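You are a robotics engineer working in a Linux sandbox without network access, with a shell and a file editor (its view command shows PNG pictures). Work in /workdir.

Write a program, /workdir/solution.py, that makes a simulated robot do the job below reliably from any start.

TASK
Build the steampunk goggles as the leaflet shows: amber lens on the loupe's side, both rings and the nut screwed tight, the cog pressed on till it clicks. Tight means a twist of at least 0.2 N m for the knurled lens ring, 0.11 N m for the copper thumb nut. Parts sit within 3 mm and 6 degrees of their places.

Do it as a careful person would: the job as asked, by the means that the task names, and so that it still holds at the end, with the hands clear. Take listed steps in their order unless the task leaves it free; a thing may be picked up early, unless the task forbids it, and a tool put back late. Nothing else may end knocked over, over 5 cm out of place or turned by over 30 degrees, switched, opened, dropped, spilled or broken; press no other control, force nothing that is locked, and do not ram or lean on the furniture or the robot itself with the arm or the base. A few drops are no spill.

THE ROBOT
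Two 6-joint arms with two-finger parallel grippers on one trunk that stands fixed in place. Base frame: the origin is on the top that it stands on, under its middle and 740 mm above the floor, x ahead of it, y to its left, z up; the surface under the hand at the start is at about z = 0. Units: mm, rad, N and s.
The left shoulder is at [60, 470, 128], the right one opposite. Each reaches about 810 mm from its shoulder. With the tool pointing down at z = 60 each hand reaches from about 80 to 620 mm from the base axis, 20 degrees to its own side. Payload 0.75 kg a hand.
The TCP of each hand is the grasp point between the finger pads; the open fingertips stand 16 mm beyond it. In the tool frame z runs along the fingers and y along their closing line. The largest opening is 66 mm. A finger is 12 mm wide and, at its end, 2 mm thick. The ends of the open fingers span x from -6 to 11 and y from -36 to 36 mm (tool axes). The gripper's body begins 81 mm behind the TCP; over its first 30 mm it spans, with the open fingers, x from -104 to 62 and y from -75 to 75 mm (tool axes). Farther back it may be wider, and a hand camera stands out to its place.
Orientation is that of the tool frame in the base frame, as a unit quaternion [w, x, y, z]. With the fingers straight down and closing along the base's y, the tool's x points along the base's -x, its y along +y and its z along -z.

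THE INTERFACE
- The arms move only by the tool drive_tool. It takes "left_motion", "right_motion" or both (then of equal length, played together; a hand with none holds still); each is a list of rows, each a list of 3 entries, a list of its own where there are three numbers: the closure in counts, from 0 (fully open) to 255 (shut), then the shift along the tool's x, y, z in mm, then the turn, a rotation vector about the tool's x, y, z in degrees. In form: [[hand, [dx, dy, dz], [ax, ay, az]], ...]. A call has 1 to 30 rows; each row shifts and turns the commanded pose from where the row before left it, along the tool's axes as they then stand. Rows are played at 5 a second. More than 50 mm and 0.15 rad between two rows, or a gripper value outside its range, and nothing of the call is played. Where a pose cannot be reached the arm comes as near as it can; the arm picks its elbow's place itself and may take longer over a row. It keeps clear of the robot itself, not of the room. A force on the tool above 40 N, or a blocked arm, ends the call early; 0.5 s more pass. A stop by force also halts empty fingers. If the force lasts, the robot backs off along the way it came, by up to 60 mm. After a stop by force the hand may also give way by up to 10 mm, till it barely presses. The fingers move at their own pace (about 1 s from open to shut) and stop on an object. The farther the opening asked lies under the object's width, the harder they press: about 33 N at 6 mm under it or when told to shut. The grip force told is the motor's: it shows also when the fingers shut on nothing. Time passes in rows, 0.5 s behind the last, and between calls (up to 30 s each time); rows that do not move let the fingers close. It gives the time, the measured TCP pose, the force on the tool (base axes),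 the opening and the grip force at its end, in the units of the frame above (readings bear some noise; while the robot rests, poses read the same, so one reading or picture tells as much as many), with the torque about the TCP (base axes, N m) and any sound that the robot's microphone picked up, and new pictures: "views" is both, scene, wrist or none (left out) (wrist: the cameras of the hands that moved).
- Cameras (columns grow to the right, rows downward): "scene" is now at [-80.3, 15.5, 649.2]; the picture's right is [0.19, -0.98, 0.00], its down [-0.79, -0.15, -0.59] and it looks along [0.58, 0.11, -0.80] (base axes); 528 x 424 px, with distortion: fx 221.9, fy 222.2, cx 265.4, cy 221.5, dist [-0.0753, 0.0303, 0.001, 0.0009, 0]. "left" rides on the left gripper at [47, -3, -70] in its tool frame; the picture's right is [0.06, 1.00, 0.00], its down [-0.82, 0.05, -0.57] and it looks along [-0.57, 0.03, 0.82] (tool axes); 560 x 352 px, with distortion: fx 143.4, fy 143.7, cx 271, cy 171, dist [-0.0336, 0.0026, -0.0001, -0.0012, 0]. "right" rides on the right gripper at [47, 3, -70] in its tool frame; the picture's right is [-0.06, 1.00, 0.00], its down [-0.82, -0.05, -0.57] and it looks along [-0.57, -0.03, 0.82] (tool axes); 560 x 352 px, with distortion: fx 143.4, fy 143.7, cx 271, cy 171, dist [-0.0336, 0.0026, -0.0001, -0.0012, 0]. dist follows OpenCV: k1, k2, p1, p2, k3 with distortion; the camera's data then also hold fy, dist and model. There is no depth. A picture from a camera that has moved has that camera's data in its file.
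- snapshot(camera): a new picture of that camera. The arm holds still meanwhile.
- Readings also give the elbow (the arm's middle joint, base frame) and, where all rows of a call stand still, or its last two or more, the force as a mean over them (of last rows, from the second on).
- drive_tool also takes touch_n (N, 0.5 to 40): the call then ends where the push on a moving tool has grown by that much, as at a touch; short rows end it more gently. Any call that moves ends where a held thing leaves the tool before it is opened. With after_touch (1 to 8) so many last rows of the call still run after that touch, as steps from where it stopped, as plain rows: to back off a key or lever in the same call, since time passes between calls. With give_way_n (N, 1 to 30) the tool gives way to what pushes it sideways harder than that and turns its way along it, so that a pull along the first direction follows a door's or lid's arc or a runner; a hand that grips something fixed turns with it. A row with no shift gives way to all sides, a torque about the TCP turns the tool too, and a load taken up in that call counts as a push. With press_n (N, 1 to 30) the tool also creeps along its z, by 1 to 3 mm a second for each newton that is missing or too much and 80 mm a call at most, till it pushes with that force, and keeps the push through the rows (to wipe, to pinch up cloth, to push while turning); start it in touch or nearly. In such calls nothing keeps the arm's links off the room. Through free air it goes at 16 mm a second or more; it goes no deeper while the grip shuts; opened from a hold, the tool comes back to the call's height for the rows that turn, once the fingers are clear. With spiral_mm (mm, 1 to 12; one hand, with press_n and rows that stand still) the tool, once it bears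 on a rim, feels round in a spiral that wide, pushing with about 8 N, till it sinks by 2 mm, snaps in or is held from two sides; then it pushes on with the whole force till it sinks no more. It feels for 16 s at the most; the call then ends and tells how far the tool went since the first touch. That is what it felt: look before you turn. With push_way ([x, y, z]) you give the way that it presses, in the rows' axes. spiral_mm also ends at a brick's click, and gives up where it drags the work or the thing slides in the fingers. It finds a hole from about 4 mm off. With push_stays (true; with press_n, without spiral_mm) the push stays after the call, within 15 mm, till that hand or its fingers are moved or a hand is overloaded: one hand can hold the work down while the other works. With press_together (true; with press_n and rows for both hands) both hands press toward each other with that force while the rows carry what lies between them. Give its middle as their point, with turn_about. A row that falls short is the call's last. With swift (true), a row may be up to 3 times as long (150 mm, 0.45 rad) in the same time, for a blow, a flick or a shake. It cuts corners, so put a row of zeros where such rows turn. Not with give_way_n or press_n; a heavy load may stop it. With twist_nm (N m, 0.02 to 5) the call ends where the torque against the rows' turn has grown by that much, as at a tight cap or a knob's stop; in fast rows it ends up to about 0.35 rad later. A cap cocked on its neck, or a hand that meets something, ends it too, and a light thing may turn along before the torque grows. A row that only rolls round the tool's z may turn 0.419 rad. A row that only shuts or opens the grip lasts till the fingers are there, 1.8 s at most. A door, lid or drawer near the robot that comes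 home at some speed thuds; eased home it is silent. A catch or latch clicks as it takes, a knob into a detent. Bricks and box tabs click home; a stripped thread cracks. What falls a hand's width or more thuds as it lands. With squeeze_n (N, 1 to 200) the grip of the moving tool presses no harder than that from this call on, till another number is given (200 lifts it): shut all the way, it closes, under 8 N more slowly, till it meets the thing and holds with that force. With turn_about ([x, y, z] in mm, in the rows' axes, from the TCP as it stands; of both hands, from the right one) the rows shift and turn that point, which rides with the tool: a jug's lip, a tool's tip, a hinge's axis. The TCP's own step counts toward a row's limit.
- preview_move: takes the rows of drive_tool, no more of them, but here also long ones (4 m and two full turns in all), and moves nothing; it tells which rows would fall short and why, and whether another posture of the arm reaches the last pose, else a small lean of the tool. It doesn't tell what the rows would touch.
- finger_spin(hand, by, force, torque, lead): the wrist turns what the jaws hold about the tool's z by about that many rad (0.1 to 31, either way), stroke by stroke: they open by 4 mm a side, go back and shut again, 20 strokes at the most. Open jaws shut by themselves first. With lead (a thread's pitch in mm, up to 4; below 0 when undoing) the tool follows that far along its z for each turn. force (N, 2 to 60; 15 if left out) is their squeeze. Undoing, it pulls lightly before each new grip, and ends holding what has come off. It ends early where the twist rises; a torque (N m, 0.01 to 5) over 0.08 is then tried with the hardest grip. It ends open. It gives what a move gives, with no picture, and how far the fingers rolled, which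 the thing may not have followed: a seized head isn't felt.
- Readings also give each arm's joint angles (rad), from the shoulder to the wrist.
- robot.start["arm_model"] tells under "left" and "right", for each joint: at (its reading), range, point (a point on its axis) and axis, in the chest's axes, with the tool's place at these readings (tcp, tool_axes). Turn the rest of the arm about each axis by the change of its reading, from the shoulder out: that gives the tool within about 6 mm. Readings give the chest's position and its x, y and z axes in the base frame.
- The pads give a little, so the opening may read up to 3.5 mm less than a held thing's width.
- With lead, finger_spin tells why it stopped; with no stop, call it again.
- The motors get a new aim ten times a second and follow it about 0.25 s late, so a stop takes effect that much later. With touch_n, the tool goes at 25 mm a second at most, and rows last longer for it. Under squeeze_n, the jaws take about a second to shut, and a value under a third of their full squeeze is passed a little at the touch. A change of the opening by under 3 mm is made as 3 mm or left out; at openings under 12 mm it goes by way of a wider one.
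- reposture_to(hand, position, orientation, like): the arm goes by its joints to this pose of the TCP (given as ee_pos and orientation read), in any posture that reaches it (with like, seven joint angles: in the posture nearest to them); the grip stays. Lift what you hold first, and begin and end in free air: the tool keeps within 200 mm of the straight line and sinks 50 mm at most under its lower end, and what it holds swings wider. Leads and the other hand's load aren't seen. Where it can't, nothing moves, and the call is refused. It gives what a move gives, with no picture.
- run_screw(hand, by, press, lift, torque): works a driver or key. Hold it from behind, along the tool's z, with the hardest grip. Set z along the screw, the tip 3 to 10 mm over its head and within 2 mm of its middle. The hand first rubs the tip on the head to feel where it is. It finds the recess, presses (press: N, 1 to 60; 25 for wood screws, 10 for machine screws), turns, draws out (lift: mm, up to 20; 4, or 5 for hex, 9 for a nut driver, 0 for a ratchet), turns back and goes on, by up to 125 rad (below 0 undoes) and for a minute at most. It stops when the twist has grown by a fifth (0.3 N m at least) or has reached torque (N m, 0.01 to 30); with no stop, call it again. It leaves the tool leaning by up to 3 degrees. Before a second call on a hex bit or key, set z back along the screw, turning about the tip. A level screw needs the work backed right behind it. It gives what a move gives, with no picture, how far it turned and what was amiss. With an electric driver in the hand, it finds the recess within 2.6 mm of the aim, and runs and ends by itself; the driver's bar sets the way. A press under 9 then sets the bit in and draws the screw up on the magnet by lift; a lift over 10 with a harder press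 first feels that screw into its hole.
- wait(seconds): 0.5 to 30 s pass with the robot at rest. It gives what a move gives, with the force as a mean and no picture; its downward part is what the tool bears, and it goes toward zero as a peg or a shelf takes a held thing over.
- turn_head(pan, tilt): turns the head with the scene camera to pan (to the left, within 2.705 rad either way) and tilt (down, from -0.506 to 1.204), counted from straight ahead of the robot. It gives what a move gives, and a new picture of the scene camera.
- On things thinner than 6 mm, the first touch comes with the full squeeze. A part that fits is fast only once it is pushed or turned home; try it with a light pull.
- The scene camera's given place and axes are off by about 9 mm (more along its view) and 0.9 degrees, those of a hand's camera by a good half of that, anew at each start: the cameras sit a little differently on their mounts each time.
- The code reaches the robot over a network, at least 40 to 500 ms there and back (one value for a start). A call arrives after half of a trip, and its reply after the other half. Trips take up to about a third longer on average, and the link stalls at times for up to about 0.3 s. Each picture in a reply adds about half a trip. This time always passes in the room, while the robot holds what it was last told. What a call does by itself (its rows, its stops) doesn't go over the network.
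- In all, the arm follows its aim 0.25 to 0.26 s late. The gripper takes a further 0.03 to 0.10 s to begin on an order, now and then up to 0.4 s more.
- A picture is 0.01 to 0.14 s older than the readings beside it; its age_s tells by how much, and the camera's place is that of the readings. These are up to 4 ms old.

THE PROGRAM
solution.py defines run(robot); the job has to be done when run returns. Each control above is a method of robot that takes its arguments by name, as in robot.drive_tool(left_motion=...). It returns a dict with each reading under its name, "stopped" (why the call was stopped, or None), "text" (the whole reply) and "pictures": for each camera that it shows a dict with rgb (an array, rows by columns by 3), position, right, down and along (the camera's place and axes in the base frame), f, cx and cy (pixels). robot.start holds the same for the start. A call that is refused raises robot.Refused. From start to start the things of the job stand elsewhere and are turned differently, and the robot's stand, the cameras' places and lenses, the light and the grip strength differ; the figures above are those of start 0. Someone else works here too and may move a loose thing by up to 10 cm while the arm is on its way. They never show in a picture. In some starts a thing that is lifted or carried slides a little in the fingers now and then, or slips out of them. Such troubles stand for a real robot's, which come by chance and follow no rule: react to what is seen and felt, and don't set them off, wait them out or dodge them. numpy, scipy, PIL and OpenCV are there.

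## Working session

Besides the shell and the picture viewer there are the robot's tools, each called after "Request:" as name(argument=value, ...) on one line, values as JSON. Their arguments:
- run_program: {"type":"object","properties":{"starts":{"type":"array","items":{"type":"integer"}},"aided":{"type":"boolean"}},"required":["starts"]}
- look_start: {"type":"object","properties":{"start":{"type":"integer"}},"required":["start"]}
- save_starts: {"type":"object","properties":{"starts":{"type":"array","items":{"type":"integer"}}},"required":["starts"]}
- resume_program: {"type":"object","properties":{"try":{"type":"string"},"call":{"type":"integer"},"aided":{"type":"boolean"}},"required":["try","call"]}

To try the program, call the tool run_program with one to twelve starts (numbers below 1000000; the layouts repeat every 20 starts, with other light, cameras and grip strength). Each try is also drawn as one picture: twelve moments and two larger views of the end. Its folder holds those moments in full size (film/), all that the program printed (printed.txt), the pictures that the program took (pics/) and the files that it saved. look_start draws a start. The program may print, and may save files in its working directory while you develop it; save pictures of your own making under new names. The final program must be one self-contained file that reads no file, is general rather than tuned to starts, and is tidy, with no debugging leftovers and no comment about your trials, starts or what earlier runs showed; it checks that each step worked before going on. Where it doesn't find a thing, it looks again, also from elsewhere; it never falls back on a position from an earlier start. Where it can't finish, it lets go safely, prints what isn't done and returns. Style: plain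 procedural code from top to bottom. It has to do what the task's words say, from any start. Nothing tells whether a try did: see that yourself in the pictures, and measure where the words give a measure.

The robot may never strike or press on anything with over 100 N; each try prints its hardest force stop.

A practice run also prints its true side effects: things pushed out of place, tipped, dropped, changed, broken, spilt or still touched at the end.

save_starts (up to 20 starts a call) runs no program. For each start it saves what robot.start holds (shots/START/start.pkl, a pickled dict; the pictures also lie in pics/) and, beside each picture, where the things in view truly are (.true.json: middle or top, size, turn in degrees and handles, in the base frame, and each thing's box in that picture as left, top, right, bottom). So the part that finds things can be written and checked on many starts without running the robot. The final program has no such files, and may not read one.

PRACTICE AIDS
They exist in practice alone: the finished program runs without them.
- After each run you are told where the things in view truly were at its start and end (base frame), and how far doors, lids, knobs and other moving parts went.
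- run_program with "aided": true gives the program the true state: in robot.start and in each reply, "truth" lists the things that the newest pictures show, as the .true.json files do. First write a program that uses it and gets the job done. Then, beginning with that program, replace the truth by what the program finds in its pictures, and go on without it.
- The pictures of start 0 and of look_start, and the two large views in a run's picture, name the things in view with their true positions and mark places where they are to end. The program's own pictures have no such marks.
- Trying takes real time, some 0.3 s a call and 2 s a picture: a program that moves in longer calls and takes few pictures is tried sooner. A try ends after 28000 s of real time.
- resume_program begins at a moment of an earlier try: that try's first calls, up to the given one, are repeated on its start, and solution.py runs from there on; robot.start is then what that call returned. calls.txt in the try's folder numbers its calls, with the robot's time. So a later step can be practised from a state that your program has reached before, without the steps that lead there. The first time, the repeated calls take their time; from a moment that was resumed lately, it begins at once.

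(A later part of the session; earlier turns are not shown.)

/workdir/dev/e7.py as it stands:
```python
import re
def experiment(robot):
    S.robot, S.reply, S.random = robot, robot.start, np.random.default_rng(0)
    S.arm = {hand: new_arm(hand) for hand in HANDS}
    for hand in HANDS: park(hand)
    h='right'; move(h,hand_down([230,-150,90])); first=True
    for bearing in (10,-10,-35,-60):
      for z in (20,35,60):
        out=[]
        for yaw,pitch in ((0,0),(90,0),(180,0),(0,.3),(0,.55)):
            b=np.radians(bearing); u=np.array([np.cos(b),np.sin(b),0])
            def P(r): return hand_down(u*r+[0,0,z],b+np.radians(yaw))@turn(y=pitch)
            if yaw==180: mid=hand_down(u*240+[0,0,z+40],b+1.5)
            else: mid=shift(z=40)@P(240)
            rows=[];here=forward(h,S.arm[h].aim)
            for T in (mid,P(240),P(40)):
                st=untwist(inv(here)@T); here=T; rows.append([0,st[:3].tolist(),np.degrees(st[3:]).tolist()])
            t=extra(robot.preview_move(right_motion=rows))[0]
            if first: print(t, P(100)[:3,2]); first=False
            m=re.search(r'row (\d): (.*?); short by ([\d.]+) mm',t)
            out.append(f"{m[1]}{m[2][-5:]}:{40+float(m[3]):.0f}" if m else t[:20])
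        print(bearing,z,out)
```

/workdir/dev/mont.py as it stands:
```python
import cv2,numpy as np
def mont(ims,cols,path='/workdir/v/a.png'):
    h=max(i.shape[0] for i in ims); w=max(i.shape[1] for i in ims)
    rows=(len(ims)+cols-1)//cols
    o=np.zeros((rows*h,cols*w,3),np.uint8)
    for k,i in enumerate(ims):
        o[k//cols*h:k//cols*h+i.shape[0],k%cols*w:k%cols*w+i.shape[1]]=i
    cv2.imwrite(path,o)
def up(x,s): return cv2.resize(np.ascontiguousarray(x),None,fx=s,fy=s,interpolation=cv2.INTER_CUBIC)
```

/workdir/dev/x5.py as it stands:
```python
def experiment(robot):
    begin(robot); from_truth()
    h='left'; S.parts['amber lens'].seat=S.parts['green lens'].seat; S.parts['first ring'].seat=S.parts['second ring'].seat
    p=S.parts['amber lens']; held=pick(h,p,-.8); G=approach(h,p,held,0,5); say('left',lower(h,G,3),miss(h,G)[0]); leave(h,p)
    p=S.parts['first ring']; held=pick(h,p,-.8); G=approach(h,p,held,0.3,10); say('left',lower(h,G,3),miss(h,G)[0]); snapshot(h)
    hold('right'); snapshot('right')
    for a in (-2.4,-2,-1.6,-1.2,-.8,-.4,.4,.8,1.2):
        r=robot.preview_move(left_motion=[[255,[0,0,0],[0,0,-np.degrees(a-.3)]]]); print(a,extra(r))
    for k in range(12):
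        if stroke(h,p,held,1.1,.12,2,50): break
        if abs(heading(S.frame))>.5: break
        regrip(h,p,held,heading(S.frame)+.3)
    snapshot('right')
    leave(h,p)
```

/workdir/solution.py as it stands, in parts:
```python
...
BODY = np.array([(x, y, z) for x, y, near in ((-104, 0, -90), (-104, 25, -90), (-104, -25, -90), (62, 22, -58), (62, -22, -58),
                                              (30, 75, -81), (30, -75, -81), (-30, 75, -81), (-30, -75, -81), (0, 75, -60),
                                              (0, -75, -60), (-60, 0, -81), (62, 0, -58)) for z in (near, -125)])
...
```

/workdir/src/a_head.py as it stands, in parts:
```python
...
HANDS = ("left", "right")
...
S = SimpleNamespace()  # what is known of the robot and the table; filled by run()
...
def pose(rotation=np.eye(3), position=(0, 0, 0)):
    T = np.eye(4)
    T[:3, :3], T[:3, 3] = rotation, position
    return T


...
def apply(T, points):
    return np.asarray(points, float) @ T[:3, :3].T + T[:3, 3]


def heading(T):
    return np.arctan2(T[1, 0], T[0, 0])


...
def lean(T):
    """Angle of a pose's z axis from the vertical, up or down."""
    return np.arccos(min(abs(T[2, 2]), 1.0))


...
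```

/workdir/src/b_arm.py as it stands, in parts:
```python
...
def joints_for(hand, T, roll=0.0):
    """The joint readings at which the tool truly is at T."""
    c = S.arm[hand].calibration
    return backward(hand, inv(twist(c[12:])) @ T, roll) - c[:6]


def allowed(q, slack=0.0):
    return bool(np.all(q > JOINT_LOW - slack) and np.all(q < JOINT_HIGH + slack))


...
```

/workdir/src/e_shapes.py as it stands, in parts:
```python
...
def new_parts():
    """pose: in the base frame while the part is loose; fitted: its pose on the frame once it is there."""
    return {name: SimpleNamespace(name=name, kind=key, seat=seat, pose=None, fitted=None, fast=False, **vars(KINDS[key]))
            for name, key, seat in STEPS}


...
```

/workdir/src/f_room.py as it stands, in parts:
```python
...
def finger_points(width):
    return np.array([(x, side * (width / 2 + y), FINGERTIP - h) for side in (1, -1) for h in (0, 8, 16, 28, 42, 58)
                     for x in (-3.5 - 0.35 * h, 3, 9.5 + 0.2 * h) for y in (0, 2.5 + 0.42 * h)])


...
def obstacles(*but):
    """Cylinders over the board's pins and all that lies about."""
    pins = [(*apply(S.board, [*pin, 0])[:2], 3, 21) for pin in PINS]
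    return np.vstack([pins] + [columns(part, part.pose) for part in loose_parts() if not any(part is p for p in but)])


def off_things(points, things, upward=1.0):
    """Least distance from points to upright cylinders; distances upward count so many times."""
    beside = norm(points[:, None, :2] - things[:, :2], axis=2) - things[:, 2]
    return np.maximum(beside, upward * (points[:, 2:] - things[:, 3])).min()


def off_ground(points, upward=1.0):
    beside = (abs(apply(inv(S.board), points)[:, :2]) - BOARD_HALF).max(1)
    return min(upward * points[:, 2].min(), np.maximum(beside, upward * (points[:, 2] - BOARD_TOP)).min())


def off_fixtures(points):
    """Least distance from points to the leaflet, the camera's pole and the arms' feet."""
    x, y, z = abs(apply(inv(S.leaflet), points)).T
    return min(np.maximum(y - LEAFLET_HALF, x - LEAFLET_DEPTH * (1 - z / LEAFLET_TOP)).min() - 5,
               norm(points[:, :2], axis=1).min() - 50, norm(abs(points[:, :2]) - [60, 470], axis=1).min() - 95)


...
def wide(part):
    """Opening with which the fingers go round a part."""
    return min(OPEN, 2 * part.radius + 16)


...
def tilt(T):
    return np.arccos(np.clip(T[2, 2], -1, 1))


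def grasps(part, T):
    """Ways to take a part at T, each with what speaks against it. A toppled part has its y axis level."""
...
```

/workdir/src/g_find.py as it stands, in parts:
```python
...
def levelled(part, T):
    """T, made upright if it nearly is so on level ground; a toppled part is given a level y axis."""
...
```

```bash
cd /workdir; cat src/g_find.py; cat dev/dbg.py dev/p15.py dev/load.py dev/show.py
```

```text
# ---------------------------------------------------------------- finding things

CELL = 2.0
GRID = np.stack(np.meshgrid(np.arange(0, 600, CELL), np.arange(-520, 520, CELL), indexing="ij"), axis=-1)
# Tints (see tint) with their spreads.
AMBER, GREEN = ((0.42, -1.03, -0.51), (0.15, 0.25, 0.35)), ((-0.86, -0.33, -0.32), (0.3, 0.2, 0.35))
BRASS, BROWN = ((0.15, -0.6, -0.45), (0.15, 0.25, 0.55)), ((0.3, -0.15, -1.3), (0.2, 0.35, 0.45))
BLACK, COPPER = ((0.08, 0.09, -1.6), (0.2, 0.2, 0.45)), ((0.54, -0.34, -0.96), (0.13, 0.15, 0.3))
SILVER, GLASS = ((-0.07, 0.2, -0.15), (0.1, 0.1, 0.25)), ((-0.09, 0.08, -0.6), (0.1, 0.1, 0.25))
# The parts from above, in the order of the search: tints, discs (x, y, outer and inner radius), headings to try.
LOOKS = (
    ("frame", (BROWN, BRASS), [(0, 40, 27, 19), (0, -40, 27, 19)] + [(0, y, 10, 0) for y in (-110, -92, -74, 0, 74, 92, 110)], 72),
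    ("amber lens", (AMBER,), [(0, 0, 20, 0)], 1),
    ("green lens", (GREEN,), [(0, 0, 20, 0)], 1),
    ("first ring", (BRASS,), [(0, 0, 28, 18)], 1),
    ("second ring", (BRASS,), [(0, 0, 28, 18)], 1),
    ("nut", (COPPER,), [(0, 0, 10, 0)], 1),
    ("loupe", (SILVER, GLASS), [(19, 0, 15, 0), (-28, 0, 6, 0), (-15, 0, 3, 0), (-8, 0, 3, 0), (0, 0, 3, 0)], 36),
    ("spacer", (BLACK,), [(0, 0, 7, 0)], 1),
    ("cog", (SILVER,), [(0, 0, 10, 0)], 1),
)


def ground(points):
    """Height of the table, board or mat under points."""
    local = abs((points[..., :2] - S.board[:2, 3]) @ S.board[:2, :2])
    return np.where((local < MAT_HALF).all(-1), MAT_TOP, np.where((local < BOARD_HALF).all(-1), BOARD_TOP, 0.0))


def colours(view, points):
    """Colours that a picture shows at points of the base frame, and how sharply it shows them (0: not at all)."""
    local = apply(inv(view.pose), points)
    pixels, far = project(view, local), norm(local, axis=-1)
    seen = (sample(view.clear, pixels, cv2.INTER_NEAREST) > 0) & (norm(local[..., :2], axis=-1) < 2.4 * local[..., 2])
    return sample(view.rgb, pixels), seen * (view.pose[2, 3] - points[..., 2]) / far * np.minimum(view.fx / far, 0.7) ** 2


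def wood(view):
    """Colour of the board in a picture, by which its other colours are judged."""
    points = apply(S.board, [(x, y, BOARD_TOP) for x in range(-90, 91, 10) for y in range(-300, 301, 10)
                             if abs(x) > 60 or abs(y) > 135])
    rgb, weight = colours(view, points[None])
    if (weight > 0).sum() > 40:
        S.wood[view.hand] = np.percentile(rgb[weight > 0], 60, axis=0)
    return S.wood[view.hand]


def tint(rgb, board):
    """Redness, blueness and brightness against the board's, as logarithms."""
    r, g, b = np.moveaxis(np.log((rgb + 8) / (board + 8)), -1, 0)
    return np.stack([r - g, b - g, g], axis=-1)


def top_view(views):
    """The tint a little over the ground on which most pictures agree."""
    points = np.dstack([GRID, ground(GRID) + 6])
    tints, weights = zip(*((tint(rgb, wood(view)).astype(np.float16), weight.astype(np.float32))
                           for view in views for rgb, weight in [colours(view, points)]))
    tints, weights = np.array(tints), np.array(weights)
    top = np.zeros(tints.shape[1:], np.float32)
    for channel in range(3):
        order = np.argsort(tints[..., channel], axis=0)
        total = np.cumsum(np.take_along_axis(weights, order, 0), axis=0)
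        middle = np.take_along_axis(order, (total < total[-1] / 2).sum(0)[None], 0)
        top[..., channel] = np.take_along_axis(tints[..., channel], middle, 0)[0]
    return top


def likeness(top, *tints):
    """How much each cell looks like one of the tints, each given as mean and spread."""
    return np.max([np.exp(-0.5 * (((top - mean) / doubt) ** 2).sum(-1)) for mean, doubt in tints], axis=0)


def find_leaflet(top):
    """Notes where the leaflet stands, from its white foot. Gives the cells that it hides."""
    white = (top[..., 1] > 0.12) & (top[..., 2] > -0.45) & (apply(inv(S.board), np.dstack([GRID, top[..., 0]]))[..., 0] > 115)
    _, labels, sizes, _ = cv2.connectedComponentsWithStats(cv2.morphologyEx(white.astype(np.uint8), cv2.MORPH_OPEN, np.ones((3, 3))))
    cells = np.argwhere(labels == 1 + sizes[1:, 4].argmax())
    points = GRID[tuple(cells.T)]

    def foot(yaw):
        local = points @ turn(z=yaw)[:2, :2]
        return local[local[:, 0] < np.percentile(local[:, 0], 0.5) + 8]
    yaw = max(np.arange(-0.4, 0.4, 0.01), key=lambda a: len(foot(a)))
    S.leaflet = turn(z=yaw) @ shift(foot(yaw)[:, 0].min() + LEAFLET_DEPTH, np.percentile(foot(yaw)[:, 1], [1, 99]).mean())
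    return cv2.fillConvexPoly(np.zeros(white.shape, np.uint8), cv2.convexHull(cells[:, ::-1].astype(np.int32)), 1) > 0


def stamp(discs, yaw):
    """Filter that answers to discs (x, y, outer radius, inner radius) which stand out from what is round them."""
    half = int((max(np.hypot(x, y) + outer for x, y, outer, _ in discs) + 12) / CELL)
    cells = CELL * np.moveaxis(np.mgrid[-half:half + 1, -half:half + 1], 0, -1) @ turn(z=yaw)[:2, :2]
    away = [norm(cells - [x, y], axis=-1) for x, y, _, _ in discs]
    inside = np.any([(d <= outer) & (d >= inner) for d, (_, _, outer, inner) in zip(away, discs)], axis=0)
    beyond = np.min([d - outer for d, (_, _, outer, _) in zip(away, discs)], axis=0)
    around = (beyond > 5) & (beyond < 12)
    return (inside / inside.sum() - around / around.sum()).astype(np.float32)


def coloured(like, discs, T):
    """How much more the discs at T have of a likeness than what is round them."""
    return float(sample(cv2.filter2D(like.astype(np.float32), -1, stamp(discs, heading(T))),
                        (T[None, None, 1::-1, 3] - GRID[0, 0, ::-1]) / CELL)[0, 0])


def candidates(like, free, discs, yaws, count):
    """The places where a map of likeness fits the discs best."""
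    like = np.where(free, like, np.median(like)).astype(np.float32)
    answers = np.array([cv2.filter2D(like, -1, stamp(discs, yaw)) for yaw in np.arange(yaws) * 2 * np.pi / yaws])
    best, found = answers.max(axis=0) * free, []
    for _ in range(count):
        cell = np.unravel_index(best.argmax(), best.shape)
        found.append(shift(*GRID[cell]) @ turn(z=answers[:, cell[0], cell[1]].argmax() * 2 * np.pi / yaws))
        best[norm(GRID - GRID[cell], axis=-1) < 25] = -1
    return found


def rested(part, T):
    """The pose T, raised or lowered till the part touches the ground."""
    points = apply(T, np.vstack([part.shape.edges[:, :3], [0, 0, 0], [0, 0, part.height]]))
    return shift(z=(ground(points) - points[:, 2]).max()) @ T


def postures(part, T):
    """The ways in which a part may lie with its middle near T: upright, over the board's edge, toppled or overturned."""
    turns = [np.eye(4)]
    if part.kind in ("spacer", "nut", "cog"):
        turns += [turn(z=yaw) @ turn(y=np.pi / 2) for yaw in np.arange(6 if part.kind == "spacer" else 12) * np.pi / 6]
    if part.kind in ("ring", "nut", "cog"):
        turns.append(turn(y=np.pi))
    local = apply(inv(S.board), T[:3, 3])
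    for axis in (0, 1):
        if part.kind != "frame" and abs(abs(local[axis]) - BOARD_HALF[axis]) < max(part.radius, part.middle) + 8:
            across = T[:3, :3].T @ np.cross(UP, S.board[:3, axis] * np.sign(local[axis]))
            turns += [turn(*across * angle) for angle in (0.14, 0.26, 0.4, 0.58)]
    return [rested(part, T @ turned @ shift(-part.middle, 0, -part.height / 2)) for turned in turns]


def examine(part, T, views):
    """The pose of a part near T that the closest pictures bear out best, and how well."""
    views = sorted(views, key=lambda view: -colours(view, T[None, None, :3, 3] + [0, 0, 15])[1][0, 0])[:6]
    jitter = np.array([T @ twist(x) @ inv(T) for x in S.random.normal(size=(120, 6)) * [4, 4, 0, 0, 0, 0.07]])
    trials, found = [], []
    for posture in postures(part, T):
        poses = jitter @ posture
        score = sum(evidence(view, inv(view.pose) @ poses, outline(part.shape, apply(inv(posture), view.pose[:3, 3])),
                             False, part.shape.strong) for view in views)
        trials.append((score.max(), poses[score.argmax()]))
    for _, start in sorted(trials, key=lambda trial: -trial[0])[:4]:
        T, quality = refit(part.shape, start, views, spread(1.5, 1, 0.01 if part.kind == "frame" else 0.05, 0.05), 60, 2)
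        afloat = abs(rested(part, T)[2, 3] - T[2, 3])
        found.append((quality - 0.03 * np.clip(afloat - 2, 0, 4) - 0.03 * tilt(T), T))
    quality, T = max(found, key=lambda trial: trial[0])
    if part.kind == "nut" and lean(T) > 1:
        T = max((T, T @ shift(z=18.6) @ turn(y=np.pi)), key=lambda way: redness(views, apply(way, circle(3, 2)[:, :3])))
    return T, quality


def redness(views, points):
    return sum((tint(rgb, 0)[..., 0] * weight).sum() for rgb, weight in (colours(view, points[None]) for view in views))


def levelled(part, T):
    """T, made upright if it nearly is so on level ground; a toppled part is given a level y axis."""
    if tilt(T) > TOPPLED and part.kind != "loupe":
        return shift(*T[:3, 3]) @ turn(z=np.arctan2(T[1, 2], T[0, 2])) @ turn(y=tilt(T))
    flat = rested(part, shift(*apply(T, [part.middle, 0, part.height / 2])) @ turn(z=heading(T)) @ shift(-part.middle))
    rim = apply(flat, part.shape.edges[:, :3])
    doubt = 0.25 if np.ptp(ground(rim)) == 0 else 0.07
    return flat if tilt(T) < doubt and abs(flat[2, 3] - T[2, 3]) < 2.5 else T


def find_parts(views):
    """Looks in the pictures for the leaflet, the frame and all parts that are not on it or in a hand."""
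    top = top_view(views)
    free = ~find_leaflet(top) & (norm(GRID, axis=-1) > 80) & (norm(abs(GRID) - [60, 470], axis=-1) > 95)
    steep = np.sqrt(sum((slope ** 2).sum(-1) for slope in slopes(top, 0.8)))
    busy, mat = steep / (steep + 0.08), ground(GRID) == MAT_TOP
    bare = mat * likeness(top, (np.median(top[mat], axis=0), (0.08, 0.08, 0.17)))
    for name, tints, discs, yaws in LOOKS:
        part = S.parts[name]
        if part.fitted is not None or any(arm.holding is part for arm in S.arm.values()):
            continue
        part.pose, best = None, 0.42
        like = likeness(top, *tints) * (1 - bare)
        places = candidates(like, free, discs, yaws, 3) + candidates(like + 2 * busy * (1 - bare), free, discs, yaws, 2)
        for k, place in enumerate(places):
            if all(norm(place - other) > 4 for other in places[:k]):
                for T in [place, place @ turn(z=np.pi)][:1 + (part is S.frame)]:
                    T, quality = examine(part, T, [view for view in views if view.hand])
                    merit = quality + 0.4 * coloured(like, discs, T @ shift(part.middle, 0, part.height / 2))
                    say('   ', name, T[:3, 3], round(quality, 2), round(merit - quality, 2))  # DEBUG
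                    if merit > best:
                        part.pose, best = levelled(part, T), merit
        if part.pose is not None:
            for x, y, radius, _ in columns(part, part.pose):
                free &= norm(GRID - [x, y], axis=-1) > radius + 4
# ---- development helpers
import pickle, time
np.set_printoptions(precision=2, suppress=True, linewidth=170)
DEG = np.array([1, 1, 1, 57.3, 57.3, 57.3])
LOG = []
_make_view = make_view
def make_view(picture, hand=None):
    v = _make_view(picture, hand)
    v.picture = picture; v.index = len(LOG)
    LOG.append(dict(picture=picture, hand=hand, reply={k: x for k, x in S.reply.items() if k != 'pictures'}, tag=getattr(S, 'tag', ''),
                    calibration=S.arm[hand].calibration.copy() if hand else None))
    return v
def dump(**more):
    state = {k: v for k, v in vars(S).items() if k not in ('robot', 'views', 'scene', 'reply', 'random')}
    pickle.dump(dict(log=LOG, state=state, truth=S.robot.start.get('truth'), **more), open('log.pkl', 'wb'))
def extra(r):
    return [l for l in r['text'].split('\n') if not l.startswith(('left_', 'right_', 'chest', 'head', 'clock', 'left joints', 'right joints', 'truth', 'stops so far'))]
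TRUTH_NAME = {'frame':'goggle frame','amber lens':'amber goggle lens','green lens':'green goggle lens','first ring':'knurled lens ring','second ring':'knurled lens ring',
  'spacer':'black loupe spacer','loupe':'swing loupe','nut':'copper thumb nut','cog':'silver brow cog'}
def from_truth():
    tr = S.robot.start['truth']
    b = [t for t in tr if 'board' in t['name']][0]
    W = S.board @ inv(shift(*b['centre'][:2]) @ turn(z=np.radians(b['yaw'] + 90)))
    S.W = W; S.parts = new_parts(); S.frame = S.parts['frame']
    for n, p in S.parts.items():
        t = [t for t in tr if t['name'] == TRUTH_NAME[n]][-1 if n == 'second ring' else 0]
        p.pose = W @ shift(*t['centre'][:2], t['foot_top_z'][0]) @ turn(z=np.radians(t['yaw']))
        if n == 'loupe': p.pose = p.pose @ shift(-28)
        if n == 'frame': p.pose = p.pose @ turn(z=np.pi/2)
    t = [t for t in tr if 'leaflet' in t['name']][0]
    S.leaflet = W @ shift(*t['centre'][:2]) @ turn(z=np.radians(t['yaw'] + 90))
def say(*a):
    print(f"{S.reply['clock']:.0f}s", *a)
def state(h):
    r = S.reply
    return f"F{np.array(r[h+'_ft_force'])} M{np.array(r[h+'_ft_torque'])} w{r[h+'_gripper_width']} g{r[h+'_grip_force']} {extra(r)}"
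def save_state():
    pickle.dump({k: v for k, v in vars(S).items() if k not in ('robot', 'views', 'scene', 'reply')}, open(f'state_{getattr(S, "tag", "")}.pkl', 'wb'))
def run(robot):
    try:
        experiment(robot)
    except Exception:
        import traceback; print(traceback.format_exc()[-1500:])
    finally:
        dump()
exec(open('/workdir/dev/load.py').read())
import sys
def hy(T): return round(np.degrees(heading(-T)))
for n in map(int,sys.argv[1:]):
    S.parts=new_parts(); S.frame=S.parts['frame']
    S.board,S.leaflet,P,S.arm=pickle.load(open(f'cache/found{n}.pkl','rb'))
    for k,p in S.parts.items(): p.pose=levelled(p,P[k]) if tilt(P[k])>.9 else P[k]
    out=[]; t0=time.time()
    try:
      for name,_,_ in STEPS[1:]:
        p=S.parts[name]
        for k in range(8):
            w=next_way(p); q=w.part
            out.append(f"{q.name[:3]}.{w.hand[0]}{w.cost:.1f}"+(f"p{lean(w.target@w.hold):.1f}" if lean(w.target@w.hold)>.05 else '')+('' if w.seat is not None else f"->({w.target[0,3]:.0f},{w.target[1,3]:.0f},{np.degrees(heading(w.target)):.0f},t{tilt(w.target):.1f})"))
            if w.seat is not None: mark_fitted(q,w.seat); break
            q.pose=w.target if tilt(w.target)>.9 or tilt(w.target)<.01 else rested(q,shift(*w.target[:3,3]))
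    except Trouble as e: out.append('!!'+str(e))
    print(n,' '.join(out),round(time.time()-t0),flush=True)
import sys,glob,pickle,time,json
sys.path.insert(0,'/workdir/dev')
for _f in sorted(glob.glob('/workdir/src/[a-z]_*.py')): exec(compile(open(_f).read(),_f,'exec'))
from mont import *
np.set_printoptions(precision=2,suppress=True,linewidth=170)
S.random=np.random.default_rng(0)
DEG=np.array([1,1,1,57.3,57.3,57.3])
def overlay(view,items,s=3,box=None,gamma=1):
    im=up((255*(view.rgb[:,:,::-1]/255)**gamma).astype(np.uint8),s)
    for k,(shape,T) in enumerate(items):
        px,_,seen=in_picture(view,T,outline(shape,inv(T)[:3,3]))
        for u in px[seen]: cv2.circle(im,tuple(int(round(x*16)) for x in ((u+.5)*s-.5)),12,[(255,255,0),(0,255,0),(255,0,255)][k%3],-1,cv2.LINE_AA,4)
    if box is not None:
        x0,y0,x1,y1=[int(v*s) for v in box]; o=np.zeros((y1-y0,x1-x0,3),np.uint8)
        a=im[max(y0,0):max(y1,0),max(x0,0):max(x1,0)]; o[max(-y0,0):max(-y0,0)+a.shape[0],max(-x0,0):max(-x0,0)+a.shape[1]]=a; im=o
    return im
def load_run(path, calibrated='final'):
    d=pickle.load(open(path+'/log.pkl','rb'))
    for k,v in d['state'].items(): setattr(S,k,v)
    views=[]
    for e in d['log']:
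        S.reply=e['reply']; v=make_view(e['picture'],e['hand']); v.tag=e['tag']; v.entry=e; views.append(v)
    return d,views
def ray(view,px):
    K=np.array([[view.fx,0,view.cx],[0,view.fy,view.cy],[0,0,1]])
    u=cv2.undistortPointsIter(np.array(px,float).reshape(-1,1,2),K,np.array(view.distortion,float),None,None,(3,50,1e-9)).reshape(-1,2)
    return np.c_[u,np.ones(len(u))]@view.pose[:3,:3].T
def crop(view,T,P,r,items,size=480,gamma=1):
    c=apply(inv(view.pose)@T,P); px=project(view,c); rad=r*view.fx/max(c[2],1)
    s=size/2/rad
    M=np.array([[s,0,size/2-s*px[0]],[0,s,size/2-s*px[1]]])
    im=cv2.warpAffine((255*(view.rgb[:,:,::-1]/255)**gamma).astype(np.uint8),M,(size,size),flags=cv2.INTER_CUBIC)
    for k,(shape,Ts) in enumerate(items):
        Tc=inv(view.pose)@Ts
        p,_,seen=in_picture(view,Tc,outline(shape,inv(Tc)[:3,3]))
        for u in p[seen]: cv2.circle(im,tuple(int(round(x*16)) for x in (M@np.r_[u,1])),16,[(255,255,0),(0,255,0),(255,0,255)][k%3],-1,cv2.LINE_AA,4)
    return im
import sys,pickle; sys.path.insert(0,'/workdir/dev')
from mont import *
d=pickle.load(open(sys.argv[1]+'/log.pkl','rb')); sel=sys.argv[2]; s=float(sys.argv[3]) if len(sys.argv)>3 else 1.5; cols=int(sys.argv[4]) if len(sys.argv)>4 else 4
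ims=[]
for i,e in enumerate(d['log']):
    if (sel[0].isdigit() and i in eval('['+sel+']')) or (not sel[0].isdigit() and any(t in e['tag'] for t in sel.split(','))):
        im=e['picture']['rgb'][:,:,::-1]; im=up(im[40:260,130:420] if e['hand'] else im[100:320,120:410],s)
        cv2.putText(im,f"{i} {e['tag']} {e['reply']['clock']:.0f}s",(4,16),0,.5,(255,255,255),2);cv2.putText(im,f"{i} {e['tag']} {e['reply']['clock']:.0f}s",(4,16),0,.5,(0,0,0),1); ims.append(im)
mont(ims[-24:],cols)
```

```bash
cd /workdir; cat > dev/p16.py <<'EOF'
exec(open('/workdir/dev/load.py').read())
import sys
n=int(sys.argv[1]); name=sys.argv[2]
S.parts=new_parts(); S.frame=S.parts['frame']
S.board,S.leaflet,P,S.arm=pickle.load(open(f'cache/found{n}.pkl','rb'))
for k,p in S.parts.items(): p.pose=levelled(p,P[k]) if tilt(P[k])>.9 else P[k]
print('board',S.board[:3,3],np.degrees(heading(S.board)),'leaf',S.leaflet[:3,3],np.degrees(heading(S.leaflet)))
for k,p in S.parts.items(): print(k,p.pose[:3,3],round(np.degrees(heading(p.pose))),round(np.degrees(tilt(p.pose))), p.pose[:3,2])
p=S.parts[name]; things=obstacles(p)
for hand in HANDS:
  for hold,c in grasps(p,p.pose):
    T=p.pose@hold; q=joints_for(hand,T)
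    body, fingers = apply(T, BODY), apply(T, finger_points(wide(p)))
    r=np.array([off_things(fingers, things, 3.0), off_ground(fingers, 3.0), off_things(body, things) - 5,off_ground(body) - 5, off_fixtures(np.vstack([body, fingers]))])
    if allowed(q,.15): print(hand,allowed(q),q,r,round(lean(T),2))
EOF
python3 dev/p16.py 108 loupe | head -50; python3 dev/p16.py 119 loupe | head -40;  python3 dev/p16.py 113 'second ring' | head -40
```

```text
board [232.96 -76.48   0.  ] 0.1649933773923202 leaf [ 534.   -130.17    0.  ] 1.90833280887811e-14
frame [283.   -26.07  10.  ] 125 0 [0. 0. 1.]
amber lens [182.43 103.58   9.  ] -5 0 [0. 0. 1.]
green lens [ 330.47 -179.5     9.  ] -5 0 [0. 0. 1.]
first ring [138.45 245.26   5.72] 1 11 [-0.08  0.17  0.98]
second ring [329.26 157.09   9.  ] 2 0 [0. 0. 1.]
spacer [ 360.1  -272.89    0.  ] 4 0 [0. 0. 1.]
loupe [ 128.97 -172.32    5.56] -86 36 [-0.58  0.01  0.81]
nut [ 274.04 -374.77    9.  ] 2 0 [0. 0. 1.]
cog [ 212.44 -244.49    9.  ] -3 0 [0. 0. 1.]
board [228.75 -15.18   0.  ] -0.012180419040388295 leaf [527.95 -47.02   0.  ] -0.5729577951308047
frame [290.18 -25.17   9.  ] 102 0 [0. 0. 1.]
amber lens [206.64  87.97  10.  ] -2 0 [0. 0. 1.]
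green lens [337.68 148.87   6.78] 4 20 [0.34 0.02 0.94]
first ring [335.63 310.26   5.53] 0 10 [0.1  0.14 0.98]
second ring [127.04 178.16   8.86] -7 18 [-0.3   0.    0.95]
spacer [ 335.95 -219.37    0.  ] -1 0 [0. 0. 1.]
loupe [  96.75 -189.24    1.57] -40 12 [-0.21  0.02  0.98]
nut [ 337.21 -261.84    2.24] 8 17 [0.28 0.06 0.96]
cog [ 158.41 -281.39    9.  ] 2 0 [0. 0. 1.]
right False [ 1.37 -0.14  2.53  0.32  0.52  1.77] [67.86  6.78 53.73 64.66 79.49] 0.25
right False [ 1.34 -0.08  2.45  0.34  0.64  1.49] [60.09  9.56 58.4  60.09 93.76] 0.21
right False [ 1.33 -0.02  2.38  0.31  0.76  1.27] [ 58.05  12.43  50.47  64.47 100.35] 0.19
right False [ 1.44 -0.18  2.58  0.2   0.4  -0.95] [76.48  2.76 29.31 43.31 79.59] 0.31
right False [ 1.38 -0.13  2.52  0.32  0.52 -1.35] [72.05  5.46 33.26 47.26 81.34] 0.25
right False [ 1.35 -0.08  2.45  0.34  0.64 -1.63] [64.09  8.37 36.41 50.41 92.79] 0.21
right False [ 1.35 -0.02  2.38  0.31  0.76 -1.86] [60.47 11.31 42.48 52.55 97.42] 0.19
right False [ 1.43 -0.18  2.59  0.21  0.4   2.17] [72.41  4.29 47.63 60.48 72.8 ] 0.31
board [168.12 -13.37   0.  ] 0.8771108569220165 leaf [459.33 -52.62   0.  ] -2.291831180523276
frame [168.13 -13.34  10.  ] 1 0 [0. 0. 1.]
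amber lens [151.74 147.46   9.  ] 0 0 [0. 0. 1.]
green lens [247.86  10.77   9.  ] -3 0 [0. 0. 1.]
first ring [263.22 289.63   6.47] 0 12 [0.16 0.12 0.98]
second ring [ 47.63 281.73   5.81] -6 11 [-0.18  0.02  0.98]
spacer [ 244.6  -159.35    9.  ] 1 0 [0. 0. 1.]
loupe [ 155.93 -340.71    9.  ] 94 0 [0. 0. 1.]
nut [ 313.17 -272.23    0.  ] 3 0 [0. 0. 1.]
cog [106.04 -55.16   9.  ] 2 0 [0. 0. 1.]
left False [ 1.34 -0.23  2.58  0.35  0.89  1.09] [94.05 17.23 62.28 71.89 18.77] 0.21
left False [ 1.31 -0.3   2.65  0.4   0.8   1.27] [100.05  10.6   62.58  68.46   8.33] 0.22
left False [ 1.32 -0.38  2.72  0.43  0.71  1.49] [101.46  14.85  64.95  64.56 -10.57] 0.25
left False [ 1.36 -0.46  2.78  0.41  0.61  1.8 ] [106.54  18.36  81.91  61.02 -17.34] 0.3
left False [ 1.45 -0.12  2.46  0.22  1.03 -2.35] [119.2   13.8   65.77  53.57  35.89] 0.26
left False [ 1.4  -0.17  2.52  0.29  0.97 -2.2 ] [106.35  15.53  70.44  56.12  23.88] 0.23
left False [ 1.36 -0.24  2.58  0.35  0.89 -2.04] [97.31 15.29 78.39 57.75 18.9 ] 0.21
left False [ 1.34 -0.31  2.65  0.4   0.8  -1.85] [101.23   9.3   78.69  56.32   8.75] 0.22
left False [ 1.34 -0.38  2.71  0.43  0.71 -1.62] [101.93  13.44  75.37  53.85  -9.44] 0.25
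left False [ 1.39 -0.45  2.78  0.4   0.61 -1.31] [106.57  16.79  81.35  51.28 -14.36] 0.3
left False [ 1.44 -0.11  2.45  0.21  1.03  0.78] [115.03  15.22  64.88  64.19  38.51] 0.26
left False [ 1.38 -0.16  2.51  0.28  0.97  0.93] [102.32  16.23  66.72  68.09  25.3 ] 0.23
```

```bash
cd /workdir; python3 - <<'EOF'
import pickle,glob
d=pickle.load(open(sorted(glob.glob('shots/*/start.pkl'))[0],'rb'))
for h in ('left','right'):
    m=d['arm_model'][h]
    print(h, m if not isinstance(m,dict) else {k:v for k,v in m.items()})
EOF
grep -rh "out of reach" runs/*/printed.txt | cut -c1-400 | sort | uniq | head -12; ls dev
```

```text
left {'at': [0.41713, -0.09634, 0.0, 1.51023, -0.00087, 1.74707, 0.41469], 'range': [[-3.05433, 3.05433], [-1.81514, 1.22173], [0.0, 0.0], [0.03491, 3.10669], [-3.05433, 3.05433], [-1.8326, 2.19911], [-3.05433, 3.05433]], 'point': [[60.0, 470.0, -48.0], [60.0, 470.0, 0.0], [60.0, 470.0, 0.0], [87.8, 457.7, 304.4], [268.4, 377.6, 335.6], [358.7, 337.6, 351.3], [356.9, 338.5, 246.5]], 'axis': [[0.0, 0.0, -1.0], [0.4051, 0.9143, 0.0], [0.0, 0.0, 0.0], [0.4051, 0.9143, 0.0], [-0.903, 0.4002, -0.1563], [0.405, 0.9143, 0.0008], [0.0173, -0.0086, 0.9998]], 'slides': [False, False, False, False, False, False, False], 'tcp': [355.3, 339.3, 151.6], 'tool_axes': [[-0.9999, 0.0014, 0.0166], [0.0015, 1.0, 0.0086], [-0.0165, 0.0086, -0.9998]]}
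right {'at': [1.09903, 0.57544, 0.0, 0.73461, 0.00157, 1.85459, 1.08943], 'range': [[-3.05433, 3.05433], [-1.81514, 1.22173], [0.0, 0.0], [0.03491, 3.10669], [-3.05433, 3.05433], [-1.8326, 2.19911], [-3.05433, 3.05433]], 'point': [[60.0, -470.0, -48.0], [60.0, -470.0, 0.0], [60.0, -470.0, 0.0], [156.9, -280.1, 219.3], [244.7, -108.0, 270.9], [288.7, -21.9, 296.7], [287.4, -24.0, 192.0]], 'axis': [[0.0, 0.0, 1.0], [-0.8907, 0.4545, 0.0], [0.0, 0.0, 0.0], [-0.8907, 0.4545, 0.0], [0.4392, 0.8606, 0.2579], [-0.8909, 0.4542, 0.0016], [-0.0118, -0.0197, -0.9997]], 'slides': [False, False, False, False, False, False, False], 'tcp': [286.4, -25.8, 97.0], 'tool_axes': [[-0.9999, -0.0091, 0.0112], [-0.0093, 0.9998, -0.0196], [-0.011, -0.0197, -0.9997]]}
base0.py
build.sh
c1.py
c2.py
c3.py
c4.py
c5.py
c6.py
dbg.py
e1.py
e2.py
e3.py
e4.py
e5.py
e6.py
e7.py
e8.py
e9.py
f1.py
k1.py
k2.py
k3.py
k4.py
k5.py
kin.py
lib3.py
load.py
map.py
mont.py
p0.py
p1.py
p10.py
p11.py
p12.py
p13.py
p14.py
p15.py
p16.py
p2.py
p3.py
p4.py
p5.py
p6.py
p7.py
p8.py
p9.py
show.py
t1.py
t2.py
v1.py
v2.py
v3.py
vis0.py
x5.py
```

```bash
cd /workdir; for f in dev/e1.py dev/e2.py dev/e3.py; do echo "## $f"; head -40 $f; done; ls runs; grep -l preview dev/*.py
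```

```text
## dev/e1.py
def run(robot):
    begin(robot)
    for h in HANDS: print(h,S.arm[h].agreeing,S.arm[h].calibration.round(3))
    h='right'
    move(h,hand_down([280,0,90]))
    for yaw in range(-120,181,30):
        a=forward(h,S.arm[h].aim); b=hand_down([280,0,60],np.radians(yaw)); c=hand_down([60,0,60],np.radians(yaw))
        s1=untwist(inv(a)@b); s2=untwist(inv(b)@c)
        r=robot.preview_move(right_motion=[[0,s1[:3].tolist(),np.degrees(s1[3:]).tolist()],[0,s2[:3].tolist(),[0,0,0]]])
        print(yaw,extra(r))
    rng=np.random.default_rng(1)
    for k in range(8):
        T=hand_down([230+rng.uniform(-30,30),-40+rng.uniform(-30,30),100+rng.uniform(-10,20)],rng.uniform(-.5,.5))
        move(h,T); out=[norm(miss(h,T)[0])]
        for i in range(5):
            nudge(h,T); out.append(norm(miss(h,T)[0]))
        print(np.array(out),miss(h,T)[0],np.degrees(miss(h,T)[1]))
    print(S.arm[h].lead*1000)
    S.tag='top'
    for p,yaw in (((230,-15,68),0),((250,-15,68),0),((225,-5,85),1.2),((240,25,66),0),((230,-45,88),.6)):
        move(h,hand_down(np.add(p,[0,0,25]),yaw)); settle(h,hand_down(p,yaw),1.5); sight(snapshot(h))
    S.tag='side'
    def side(h,p,yaw,tilt):
        T=shift(*p)@turn(z=yaw)@turn(y=-np.radians(tilt))@hand_down([0,0,0])
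        print(p,reachable(h,T),joints_for(h,T))
        move(h,shift(z=70)@T); settle(h,T,2); sight(snapshot(h)); move(h,shift(z=70)@T)
    side(h,(205,-115,48),1.2,40)
    side(h,(255,-115,48),2.0,40)
    side(h,(335,-235,42),1.5,40)
    side(h,(128,-220,50),1.5,35)
    side(h,(165,-225,50),1.0,35)
    park(h); h='left'
    side(h,(200,130,48),-1.3,40)
    side(h,(300,295,50),-1.3,40)
    side(h,(154,245,55),-1.5,35)
    dump()
## dev/e2.py
from scipy.spatial.transform import Rotation
def exact(h,q):
    T=forward(h,q); x,y,z,w=Rotation.from_matrix(T[:3,:3]).as_quat()
    r=call('reposture_to',hand=h,position=T[:3,3].tolist(),orientation=[w,x,y,z],like=np.insert(q,2,0).tolist()); S.arm[h].aim=q.copy(); return r
def run(robot):
    S.robot, S.reply, S.random = robot, robot.start, np.random.default_rng(0)
    S.arm = {hand: new_arm(hand) for hand in HANDS}
    park('left'); h='right'
    move(h,hand_down([240,-40,130]))
    rec=[]
    for j in (4,2,0,3):
        q0=joints(h); say(extra(exact(h,q0)))
        x=0
        for step,n in ((.001,16),(-.001,20)):
            for i in range(n):
                x+=step; r=exact(h,q0+np.eye(6)[j]*x)
                rec.append((j,x,q0,joints(h),r[h+'_joint angles'],r[h+'_ee_pos'],r[h+'_orientation'],r[h+'_elbow']))
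    pickle.dump(rec,open('rec.pkl','wb'))
## dev/e3.py
def over(P, height, yaw):
    return hand_down(np.add(P,[0,0,height+FINGERTIP]),yaw)@shift(-2.5)
def pick(h,p,yaw):
    S.tag=p.name+' look'
    P=p.pose[:3,3]
    grip(h,OPEN)
    move(h,over(P,90,yaw))
    move(h,over(P,p.height+22,yaw)@shift(-40)); v1=snapshot(h); sight(v1)
    settle(h,over(P,p.height+14,yaw),2); v2=snapshot(h); sight(v2); update_view(v1)
    T,q=refit(p.shape,p.pose,[v1,v2],spread(3,1.5,.01,.05)); say(p.name,'seen',untwist(inv(p.pose)@T)*DEG,round(q,2)); p.pose=T
    P=T[:3,3]
    grip(h,min(OPEN,2*p.radius+16))
    settle(h,over(P,p.height+6,yaw),1.2)
    G=over(P,p.tips,yaw); settle(h,G,1.0,5); say('at grip',*miss(h,G))
    rel=inv(tool(h))@p.pose
    grip(h,0); say('gripped',state(h))
    move(h,over(P,70,yaw)); S.tag=p.name+' held'; v=snapshot(h)
    rel[1,3]=0
    T,q=refit(p.shape,v.tool@rel,[v],spread(1,1,.03,.03)); held=inv(v.tool)@T
    say('held',rel[:3,3],held[:3,3],untwist(inv(rel)@held)*DEG,round(q,2),opening(h))
    return held
def see_frame(h,p,held):
    v=snapshot(h)
    if p:
        px=project(v,apply(inv(mount(h))@held,p.shape.edges[:,:3]))
        cover(v,cv2.convexHull(px.astype(np.float32))[:,0],3)
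    T,q=refit(frame_shape(),S.frame,[v],spread(1.5,1,.004,.015)); say('frame',untwist(inv(S.frame)@T)*DEG,round(q,2)); S.frame=T
def aim_for(h,p,held,above,yaw):
    seat=S.frame@p.seat
    G=hand_down([0,0,0],yaw); part=G@held
    tilt=np.cross(part[:3,2],UP); G=turn(*tilt)@G
    return shift(*(seat[:3,3]+[0,0,above]-(G@held)[:3,3]))@G
def run(robot):
    begin(robot); from_truth()
    h='left'
    for name in ('amber lens','first ring'):
        p=S.parts[name]; held=pick(h,p,-.8); yaw=-.52
        S.tag=name+' place'
        move(h,aim_for(h,p,held,45,yaw)@shift(-35)); see_frame(h,p,held)
        settle(h,aim_for(h,p,held,18,yaw),1.5); see_frame(h,p,held)
002_start2
003_start2
004_start2
005_start17
005_start2
005_start4
005_start9
006_start2
007_start2
007_start5
008_start2
009_start2
010_start2
011_start2
012_start2
013_start2
014_start2
015_start22
016_start22
017_start22
018_start22
019_start22
020_start22
021_start22
022_start100
022_start101
022_start103
022_start104
022_start105
022_start106
022_start107
022_start108
022_start109
022_start110
023_start102
023_start111
023_start112
023_start113
023_start114
023_start115
023_start116
023_start117
023_start118
023_start119
dev/e1.py
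dev/e5.py
dev/e7.py
dev/x5.py
```

```bash
cd /workdir; for f in dev/e5.py dev/x5.py dev/e7.py; do echo "## $f"; grep -n -B6 -A6 preview $f | cut -c1-220 | head -40; done; cut -c1-420 runs/003_start2/printed.txt | head -8; grep -rl "keep" runs/*/printed.txt
```

```text
## dev/e5.py
65-    begin(robot); from_truth()
66-    h='left'; S.parts['amber lens'].seat=S.parts['green lens'].seat; S.parts['first ring'].seat=S.parts['second ring'].seat
67-    p=S.parts['amber lens']; held=pick(h,p,-.8); G=approach(h,p,held,0,5); say('left',lower(h,G,3),miss(h,G)[0]); leave(h,p)
68-    p=S.parts['first ring']; held=pick(h,p,-.8); G=approach(h,p,held,0.3,10); say('left',lower(h,G,3),miss(h,G)[0]); snapshot(h)
69-    hold('right'); snapshot('right')
70-    for a in (-2.4,-2,-1.6,-1.2,-.8,-.4,.4,.8,1.2):
71:        r=robot.preview_move(left_motion=[[255,[0,0,0],[0,0,-np.degrees(a-.3)]]]); print(a,extra(r))
72-    for k in range(12):
73-        if stroke(h,p,held,1.1,.12,2,50): break
74-        if abs(heading(S.frame))>.5: break
75-        regrip(h,p,held,heading(S.frame)+.3)
76-    snapshot('right')
77-    leave(h,p)
## dev/x5.py
2-    begin(robot); from_truth()
3-    h='left'; S.parts['amber lens'].seat=S.parts['green lens'].seat; S.parts['first ring'].seat=S.parts['second ring'].seat
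4-    p=S.parts['amber lens']; held=pick(h,p,-.8); G=approach(h,p,held,0,5); say('left',lower(h,G,3),miss(h,G)[0]); leave(h,p)
5-    p=S.parts['first ring']; held=pick(h,p,-.8); G=approach(h,p,held,0.3,10); say('left',lower(h,G,3),miss(h,G)[0]); snapshot(h)
6-    hold('right'); snapshot('right')
7-    for a in (-2.4,-2,-1.6,-1.2,-.8,-.4,.4,.8,1.2):
8:        r=robot.preview_move(left_motion=[[255,[0,0,0],[0,0,-np.degrees(a-.3)]]]); print(a,extra(r))
9-    for k in range(12):
10-        if stroke(h,p,held,1.1,.12,2,50): break
11-        if abs(heading(S.frame))>.5: break
12-        regrip(h,p,held,heading(S.frame)+.3)
13-    snapshot('right')
14-    leave(h,p)
## dev/e7.py
12-            def P(r): return hand_down(u*r+[0,0,z],b+np.radians(yaw))@turn(y=pitch)
13-            if yaw==180: mid=hand_down(u*240+[0,0,z+40],b+1.5)
14-            else: mid=shift(z=40)@P(240)
15-            rows=[];here=forward(h,S.arm[h].aim)
16-            for T in (mid,P(240),P(40)):
17-                st=untwist(inv(here)@T); here=T; rows.append([0,st[:3].tolist(),np.degrees(st[3:]).tolist()])
18:            t=extra(robot.preview_move(right_motion=rows))[0]
19-            if first: print(t, P(100)[:3,2]); first=False
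20-            m=re.search(r'row (\d): (.*?); short by ([\d.]+) mm',t)
21-            out.append(f"{m[1]}{m[2][-5:]}:{40+float(m[3]):.0f}" if m else t[:20])
22-        print(bearing,z,out)
left [250. 400. 220.] err [ 2.2 -1.7  1.5] [-0.46 -0.34  0.11] [3.7, -3.1, 3.9] None 1.9
right [230. -20. 150.] err [ 1.3 -0.5  4.4] [ 0.46 -0.34  0.11] [1.3, 0.0, 2.9] None 3.4
right [210. -10.  90.] err [4.2 0.2 5.6] [ 0.46 -0.34  0.  ] [0.6, 0.0, 2.0] None 4.6
right [212.93 -17.07  90.  ] err [-0.73  0.47 -5.7 ] [-0.72 -0.05  0.03] [1.1, 5.6, -1.1] None 6.8
right [220. -20.  90.] err [-1.6  0.4 -6.1] [-0.57  0.08 -0.16] [2.4, 8.4, -0.9] None 9.0
right [227.07 -17.07  90.  ] err [-2.37 -0.93  0.4 ] [-0.19 -0.17 -0.03] [-4.0, -8.7, -0.8] None 11.2
right [220.  40. 110.] err [ 3.  -2.7  1.5] [ 0.08 -0.41  0.16] [-4.1, -13.6, -2.7] None 13.5
right [250.  10. 110.] err [-2.1  1.2 -8.8] [-0.92  0.11  0.92] [5.2, 13.7, 0.2] None 16.9
```

```bash
cd /workdir; cat dev/e7.py | cut -c1-200; grep -l "short by" runs/*/printed.txt; for r in runs/01[0-4]*; do echo $r; head -3 $r/printed.txt | cut -c1-300; done; grep -n "1\.33" -r dev/*.py | head
```

```text
import re
def experiment(robot):
    S.robot, S.reply, S.random = robot, robot.start, np.random.default_rng(0)
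    S.arm = {hand: new_arm(hand) for hand in HANDS}
    for hand in HANDS: park(hand)
    h='right'; move(h,hand_down([230,-150,90])); first=True
    for bearing in (10,-10,-35,-60):
      for z in (20,35,60):
        out=[]
        for yaw,pitch in ((0,0),(90,0),(180,0),(0,.3),(0,.55)):
            b=np.radians(bearing); u=np.array([np.cos(b),np.sin(b),0])
            def P(r): return hand_down(u*r+[0,0,z],b+np.radians(yaw))@turn(y=pitch)
            if yaw==180: mid=hand_down(u*240+[0,0,z+40],b+1.5)
            else: mid=shift(z=40)@P(240)
            rows=[];here=forward(h,S.arm[h].aim)
            for T in (mid,P(240),P(40)):
                st=untwist(inv(here)@T); here=T; rows.append([0,st[:3].tolist(),np.degrees(st[3:]).tolist()])
            t=extra(robot.preview_move(right_motion=rows))[0]
            if first: print(t, P(100)[:3,2]); first=False
            m=re.search(r'row (\d): (.*?); short by ([\d.]+) mm',t)
            out.append(f"{m[1]}{m[2][-5:]}:{40+float(m[3]):.0f}" if m else t[:20])
        print(bearing,z,out)
runs/006_start2/printed.txt
runs/016_start22/printed.txt
runs/017_start22/printed.txt
runs/010_start2
runs/011_start2
5s []
39s []
73s []
runs/012_start2
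81s spacer seen [ 0.07  0.36  0.9   0.03  0.32 -0.  ] 0.64
90s at grip [-0.84  0.34 -0.32] [0.   0.01 0.  ]
92s gripped F[1.1 2.5 0.1] M[-0.11  0.02  0.04] w13.0 g27.8 []
runs/013_start2
76s amber lens seen [-0.27  0.05 -0.27 -0.25  0.07  0.  ] 0.71
84s at grip [-0.35  0.86 -0.8 ] [ 0.  0. -0.]
87s gripped F[0.1 3.4 1.8] M[-0.15  0.02 -0.09] w40.3 g27.8 []
runs/014_start2
76s amber lens seen [-0.22  0.05 -0.36 -0.25  0.09  0.  ] 0.72
81s at grip [-0.6   0.14 -0.48] [ 0.   -0.   -0.01]
84s gripped F[-0.4 -0.4  2.7] M[ 0.07 -0.02 -0.02] w40.3 g28.0 []
```

```bash
cd /workdir; for r in 006_start2 016_start22 017_start22; do echo $r; cut -c1-520 runs/$r/printed.txt | head -14; done
```

```text
006_start2
left 9 [ 0.   -0.   -0.   -0.   -0.   -0.1  -2.28  0.74 -5.74 -0.   -0.   -0.    4.72  1.51  2.28 -0.    0.   -0.01]
right 9 [-0.    0.01 -0.01 -0.03 -0.01  0.02 -2.64  3.28 -1.41  0.01 -0.01 -0.   -1.35  2.07  0.24 -0.   -0.   -0.  ]
-120 ['right hand would fall short: row 1, 2 (row 1: joint 6 at its end (1 is at the shoulder); short by 3.0 mm and 0.157 rad; no clear posture reaches the last pose from here)']
-90 ["right hand would fall short: row 2 (row 2: the arm would meet the robot's body; short by 109.0 mm and 0.0 rad; no clear posture reaches the last pose from here)"]
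-60 ["right hand would fall short: row 2 (row 2: the arm would meet the robot's body; short by 110.0 mm and 0.0 rad; no clear posture reaches the last pose from here)"]
-30 ["right hand would fall short: row 2 (row 2: the arm would meet the robot's body; short by 111.0 mm and 0.0 rad; no clear posture reaches the last pose from here)"]
0 ["right hand would fall short: row 2 (row 2: the arm would meet the robot's body; short by 110.0 mm and 0.0 rad; no clear posture reaches the last pose from here)"]
30 ["right hand would fall short: row 2 (row 2: the arm would meet the robot's body; short by 111.0 mm and 0.0 rad; no clear posture reaches the last pose from here)"]
60 ["right hand would fall short: row 2 (row 2: the arm would meet the robot's body; short by 110.0 mm and 0.0 rad; no clear posture reaches the last pose from here)"]
90 ["right hand would fall short: row 2 (row 2: the arm would meet the robot's body; short by 109.0 mm and 0.0 rad; no clear posture reaches the last pose from here)"]
120 ["right hand would fall short: row 2 (row 2: the arm would meet the robot's body; short by 113.0 mm and 0.0 rad; no clear posture reaches the last pose from here)"]
150 ["right hand would fall short: row 2 (row 2: the arm would meet the robot's body; short by 108.0 mm and 0.0 rad; no clear posture reaches the last pose from here)"]
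180 ["right hand would fall short: row 2 (row 2: the arm would meet the robot's body; short by 111.0 mm and 0.0 rad; no clear posture reaches the last pose from here)"]
[8.42 5.79 0.89 1.29 0.4  0.74] [-0.1  -0.7  -0.24] [-0.21  0.1   0.05]
016_start22
0 170 58 right hand would fall short: row 1 (row 1: the arm would meet the robot's body; short by 9.0 mm and 0.052 rad;
45 170 51 right hand would fall short: row 1 (row 1: the arm would meet the robot's body; short by 9.0 mm and 0.017 rad;
90 170 45 right hand would fall short: row 1 (row 1: the arm would meet the robot's body; short by 9.0 mm and 0.087 rad;
135 170 47 right hand would fall short: row 1 (row 1: the arm would meet the robot's body; short by 8.0 mm and 0.14 rad; 
180 170 16 right hand would fall short: row 1 (row 1: the arm would meet the robot's body; short by 8.0 mm and 0.227 rad;
-90 170 45 right hand would fall short: row 1 (row 1: joint 6 at its end (1 is at the shoulder); short by 20.0 mm and 0.4
68s plan spacer right 0.12 yaw [58.45 55.45] 0.0
77s spacer seen [-0.1   0.28  0.43 -0.08  0.78  0.  ] 0.7
87s  gripped [ 0.06 -0.2  -0.24] F[4.  5.2 0.1] M[ 0.07 -0.03 -0.01] w12.5 g33.0 []
88s  held spacer [ 1.72  0.02 31.82] [-0.1   0.04  0.39  0.1  -0.64  0.  ] [np.float64(0.53), np.float64(0.53)]
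92s  held spacer [ 1.54  0.02 32.11] [-0.1   0.02  0.29  0.05 -0.24  0.01] [np.float64(0.53), np.float64(0.55)]
92s  frame [ 0.2   0.   -0.8  -0.01 -0.15 -0.22] 0.62
95s  held spacer [ 1.52  0.12 32.33] [-0.05  0.07  0.22 -0.09  0.11 -0.02] [np.float64(0.39), np.float64(0.39)]
95s  frame [ 0.22 -0.1   0.5  -0.04  0.01  0.06] 0.53
017_start22
right hand would fall short: row 3 (row 3: the arm would meet the robot's body; short by 140.0 mm and 0.0 rad; no clear posture reaches the last pose from here) [ 0.  0. -1.]
10 20 ['3 body:180', '3 body:180', '3 body:180', '3 body:121', '1tched:43']
10 35 ['3 body:180', '3 body:180', '3 body:180', '3 body:121', '1tched:44']
10 60 ['3 body:180', '3 body:180', '3 body:180', '3 body:121', '1tched:48']
-10 20 ['3 body:165', '3 body:166', '3 body:166', '3 body:107', '3 body:62']
-10 35 ['3 body:165', '3 body:166', '3 body:166', '3 body:107', '3 body:62']
-10 60 ['3 body:165', '3 body:166', '3 body:166', '3 body:107', '3 body:62']
-35 20 ['3 body:179', '3 body:178', '3 body:179', '3 body:119', '3 body:74']
-35 35 ['3 body:179', '3 body:178', '3 body:179', '3 body:119', '3 body:74']
-35 60 ['3 body:179', '3 body:178', '3 body:179', '3 body:119', '3 body:74']
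-60 20 ['2 body:68', '2 body:80', '2 body:80', '3 body:182', '3 body:137']
-60 35 ['2 body:69', '2 body:61', '2 body:79', '3 body:184', '3 body:137']
-60 60 ['2 body:67', '2 body:78', '2 body:80', '3 body:182', '3 body:137']
```

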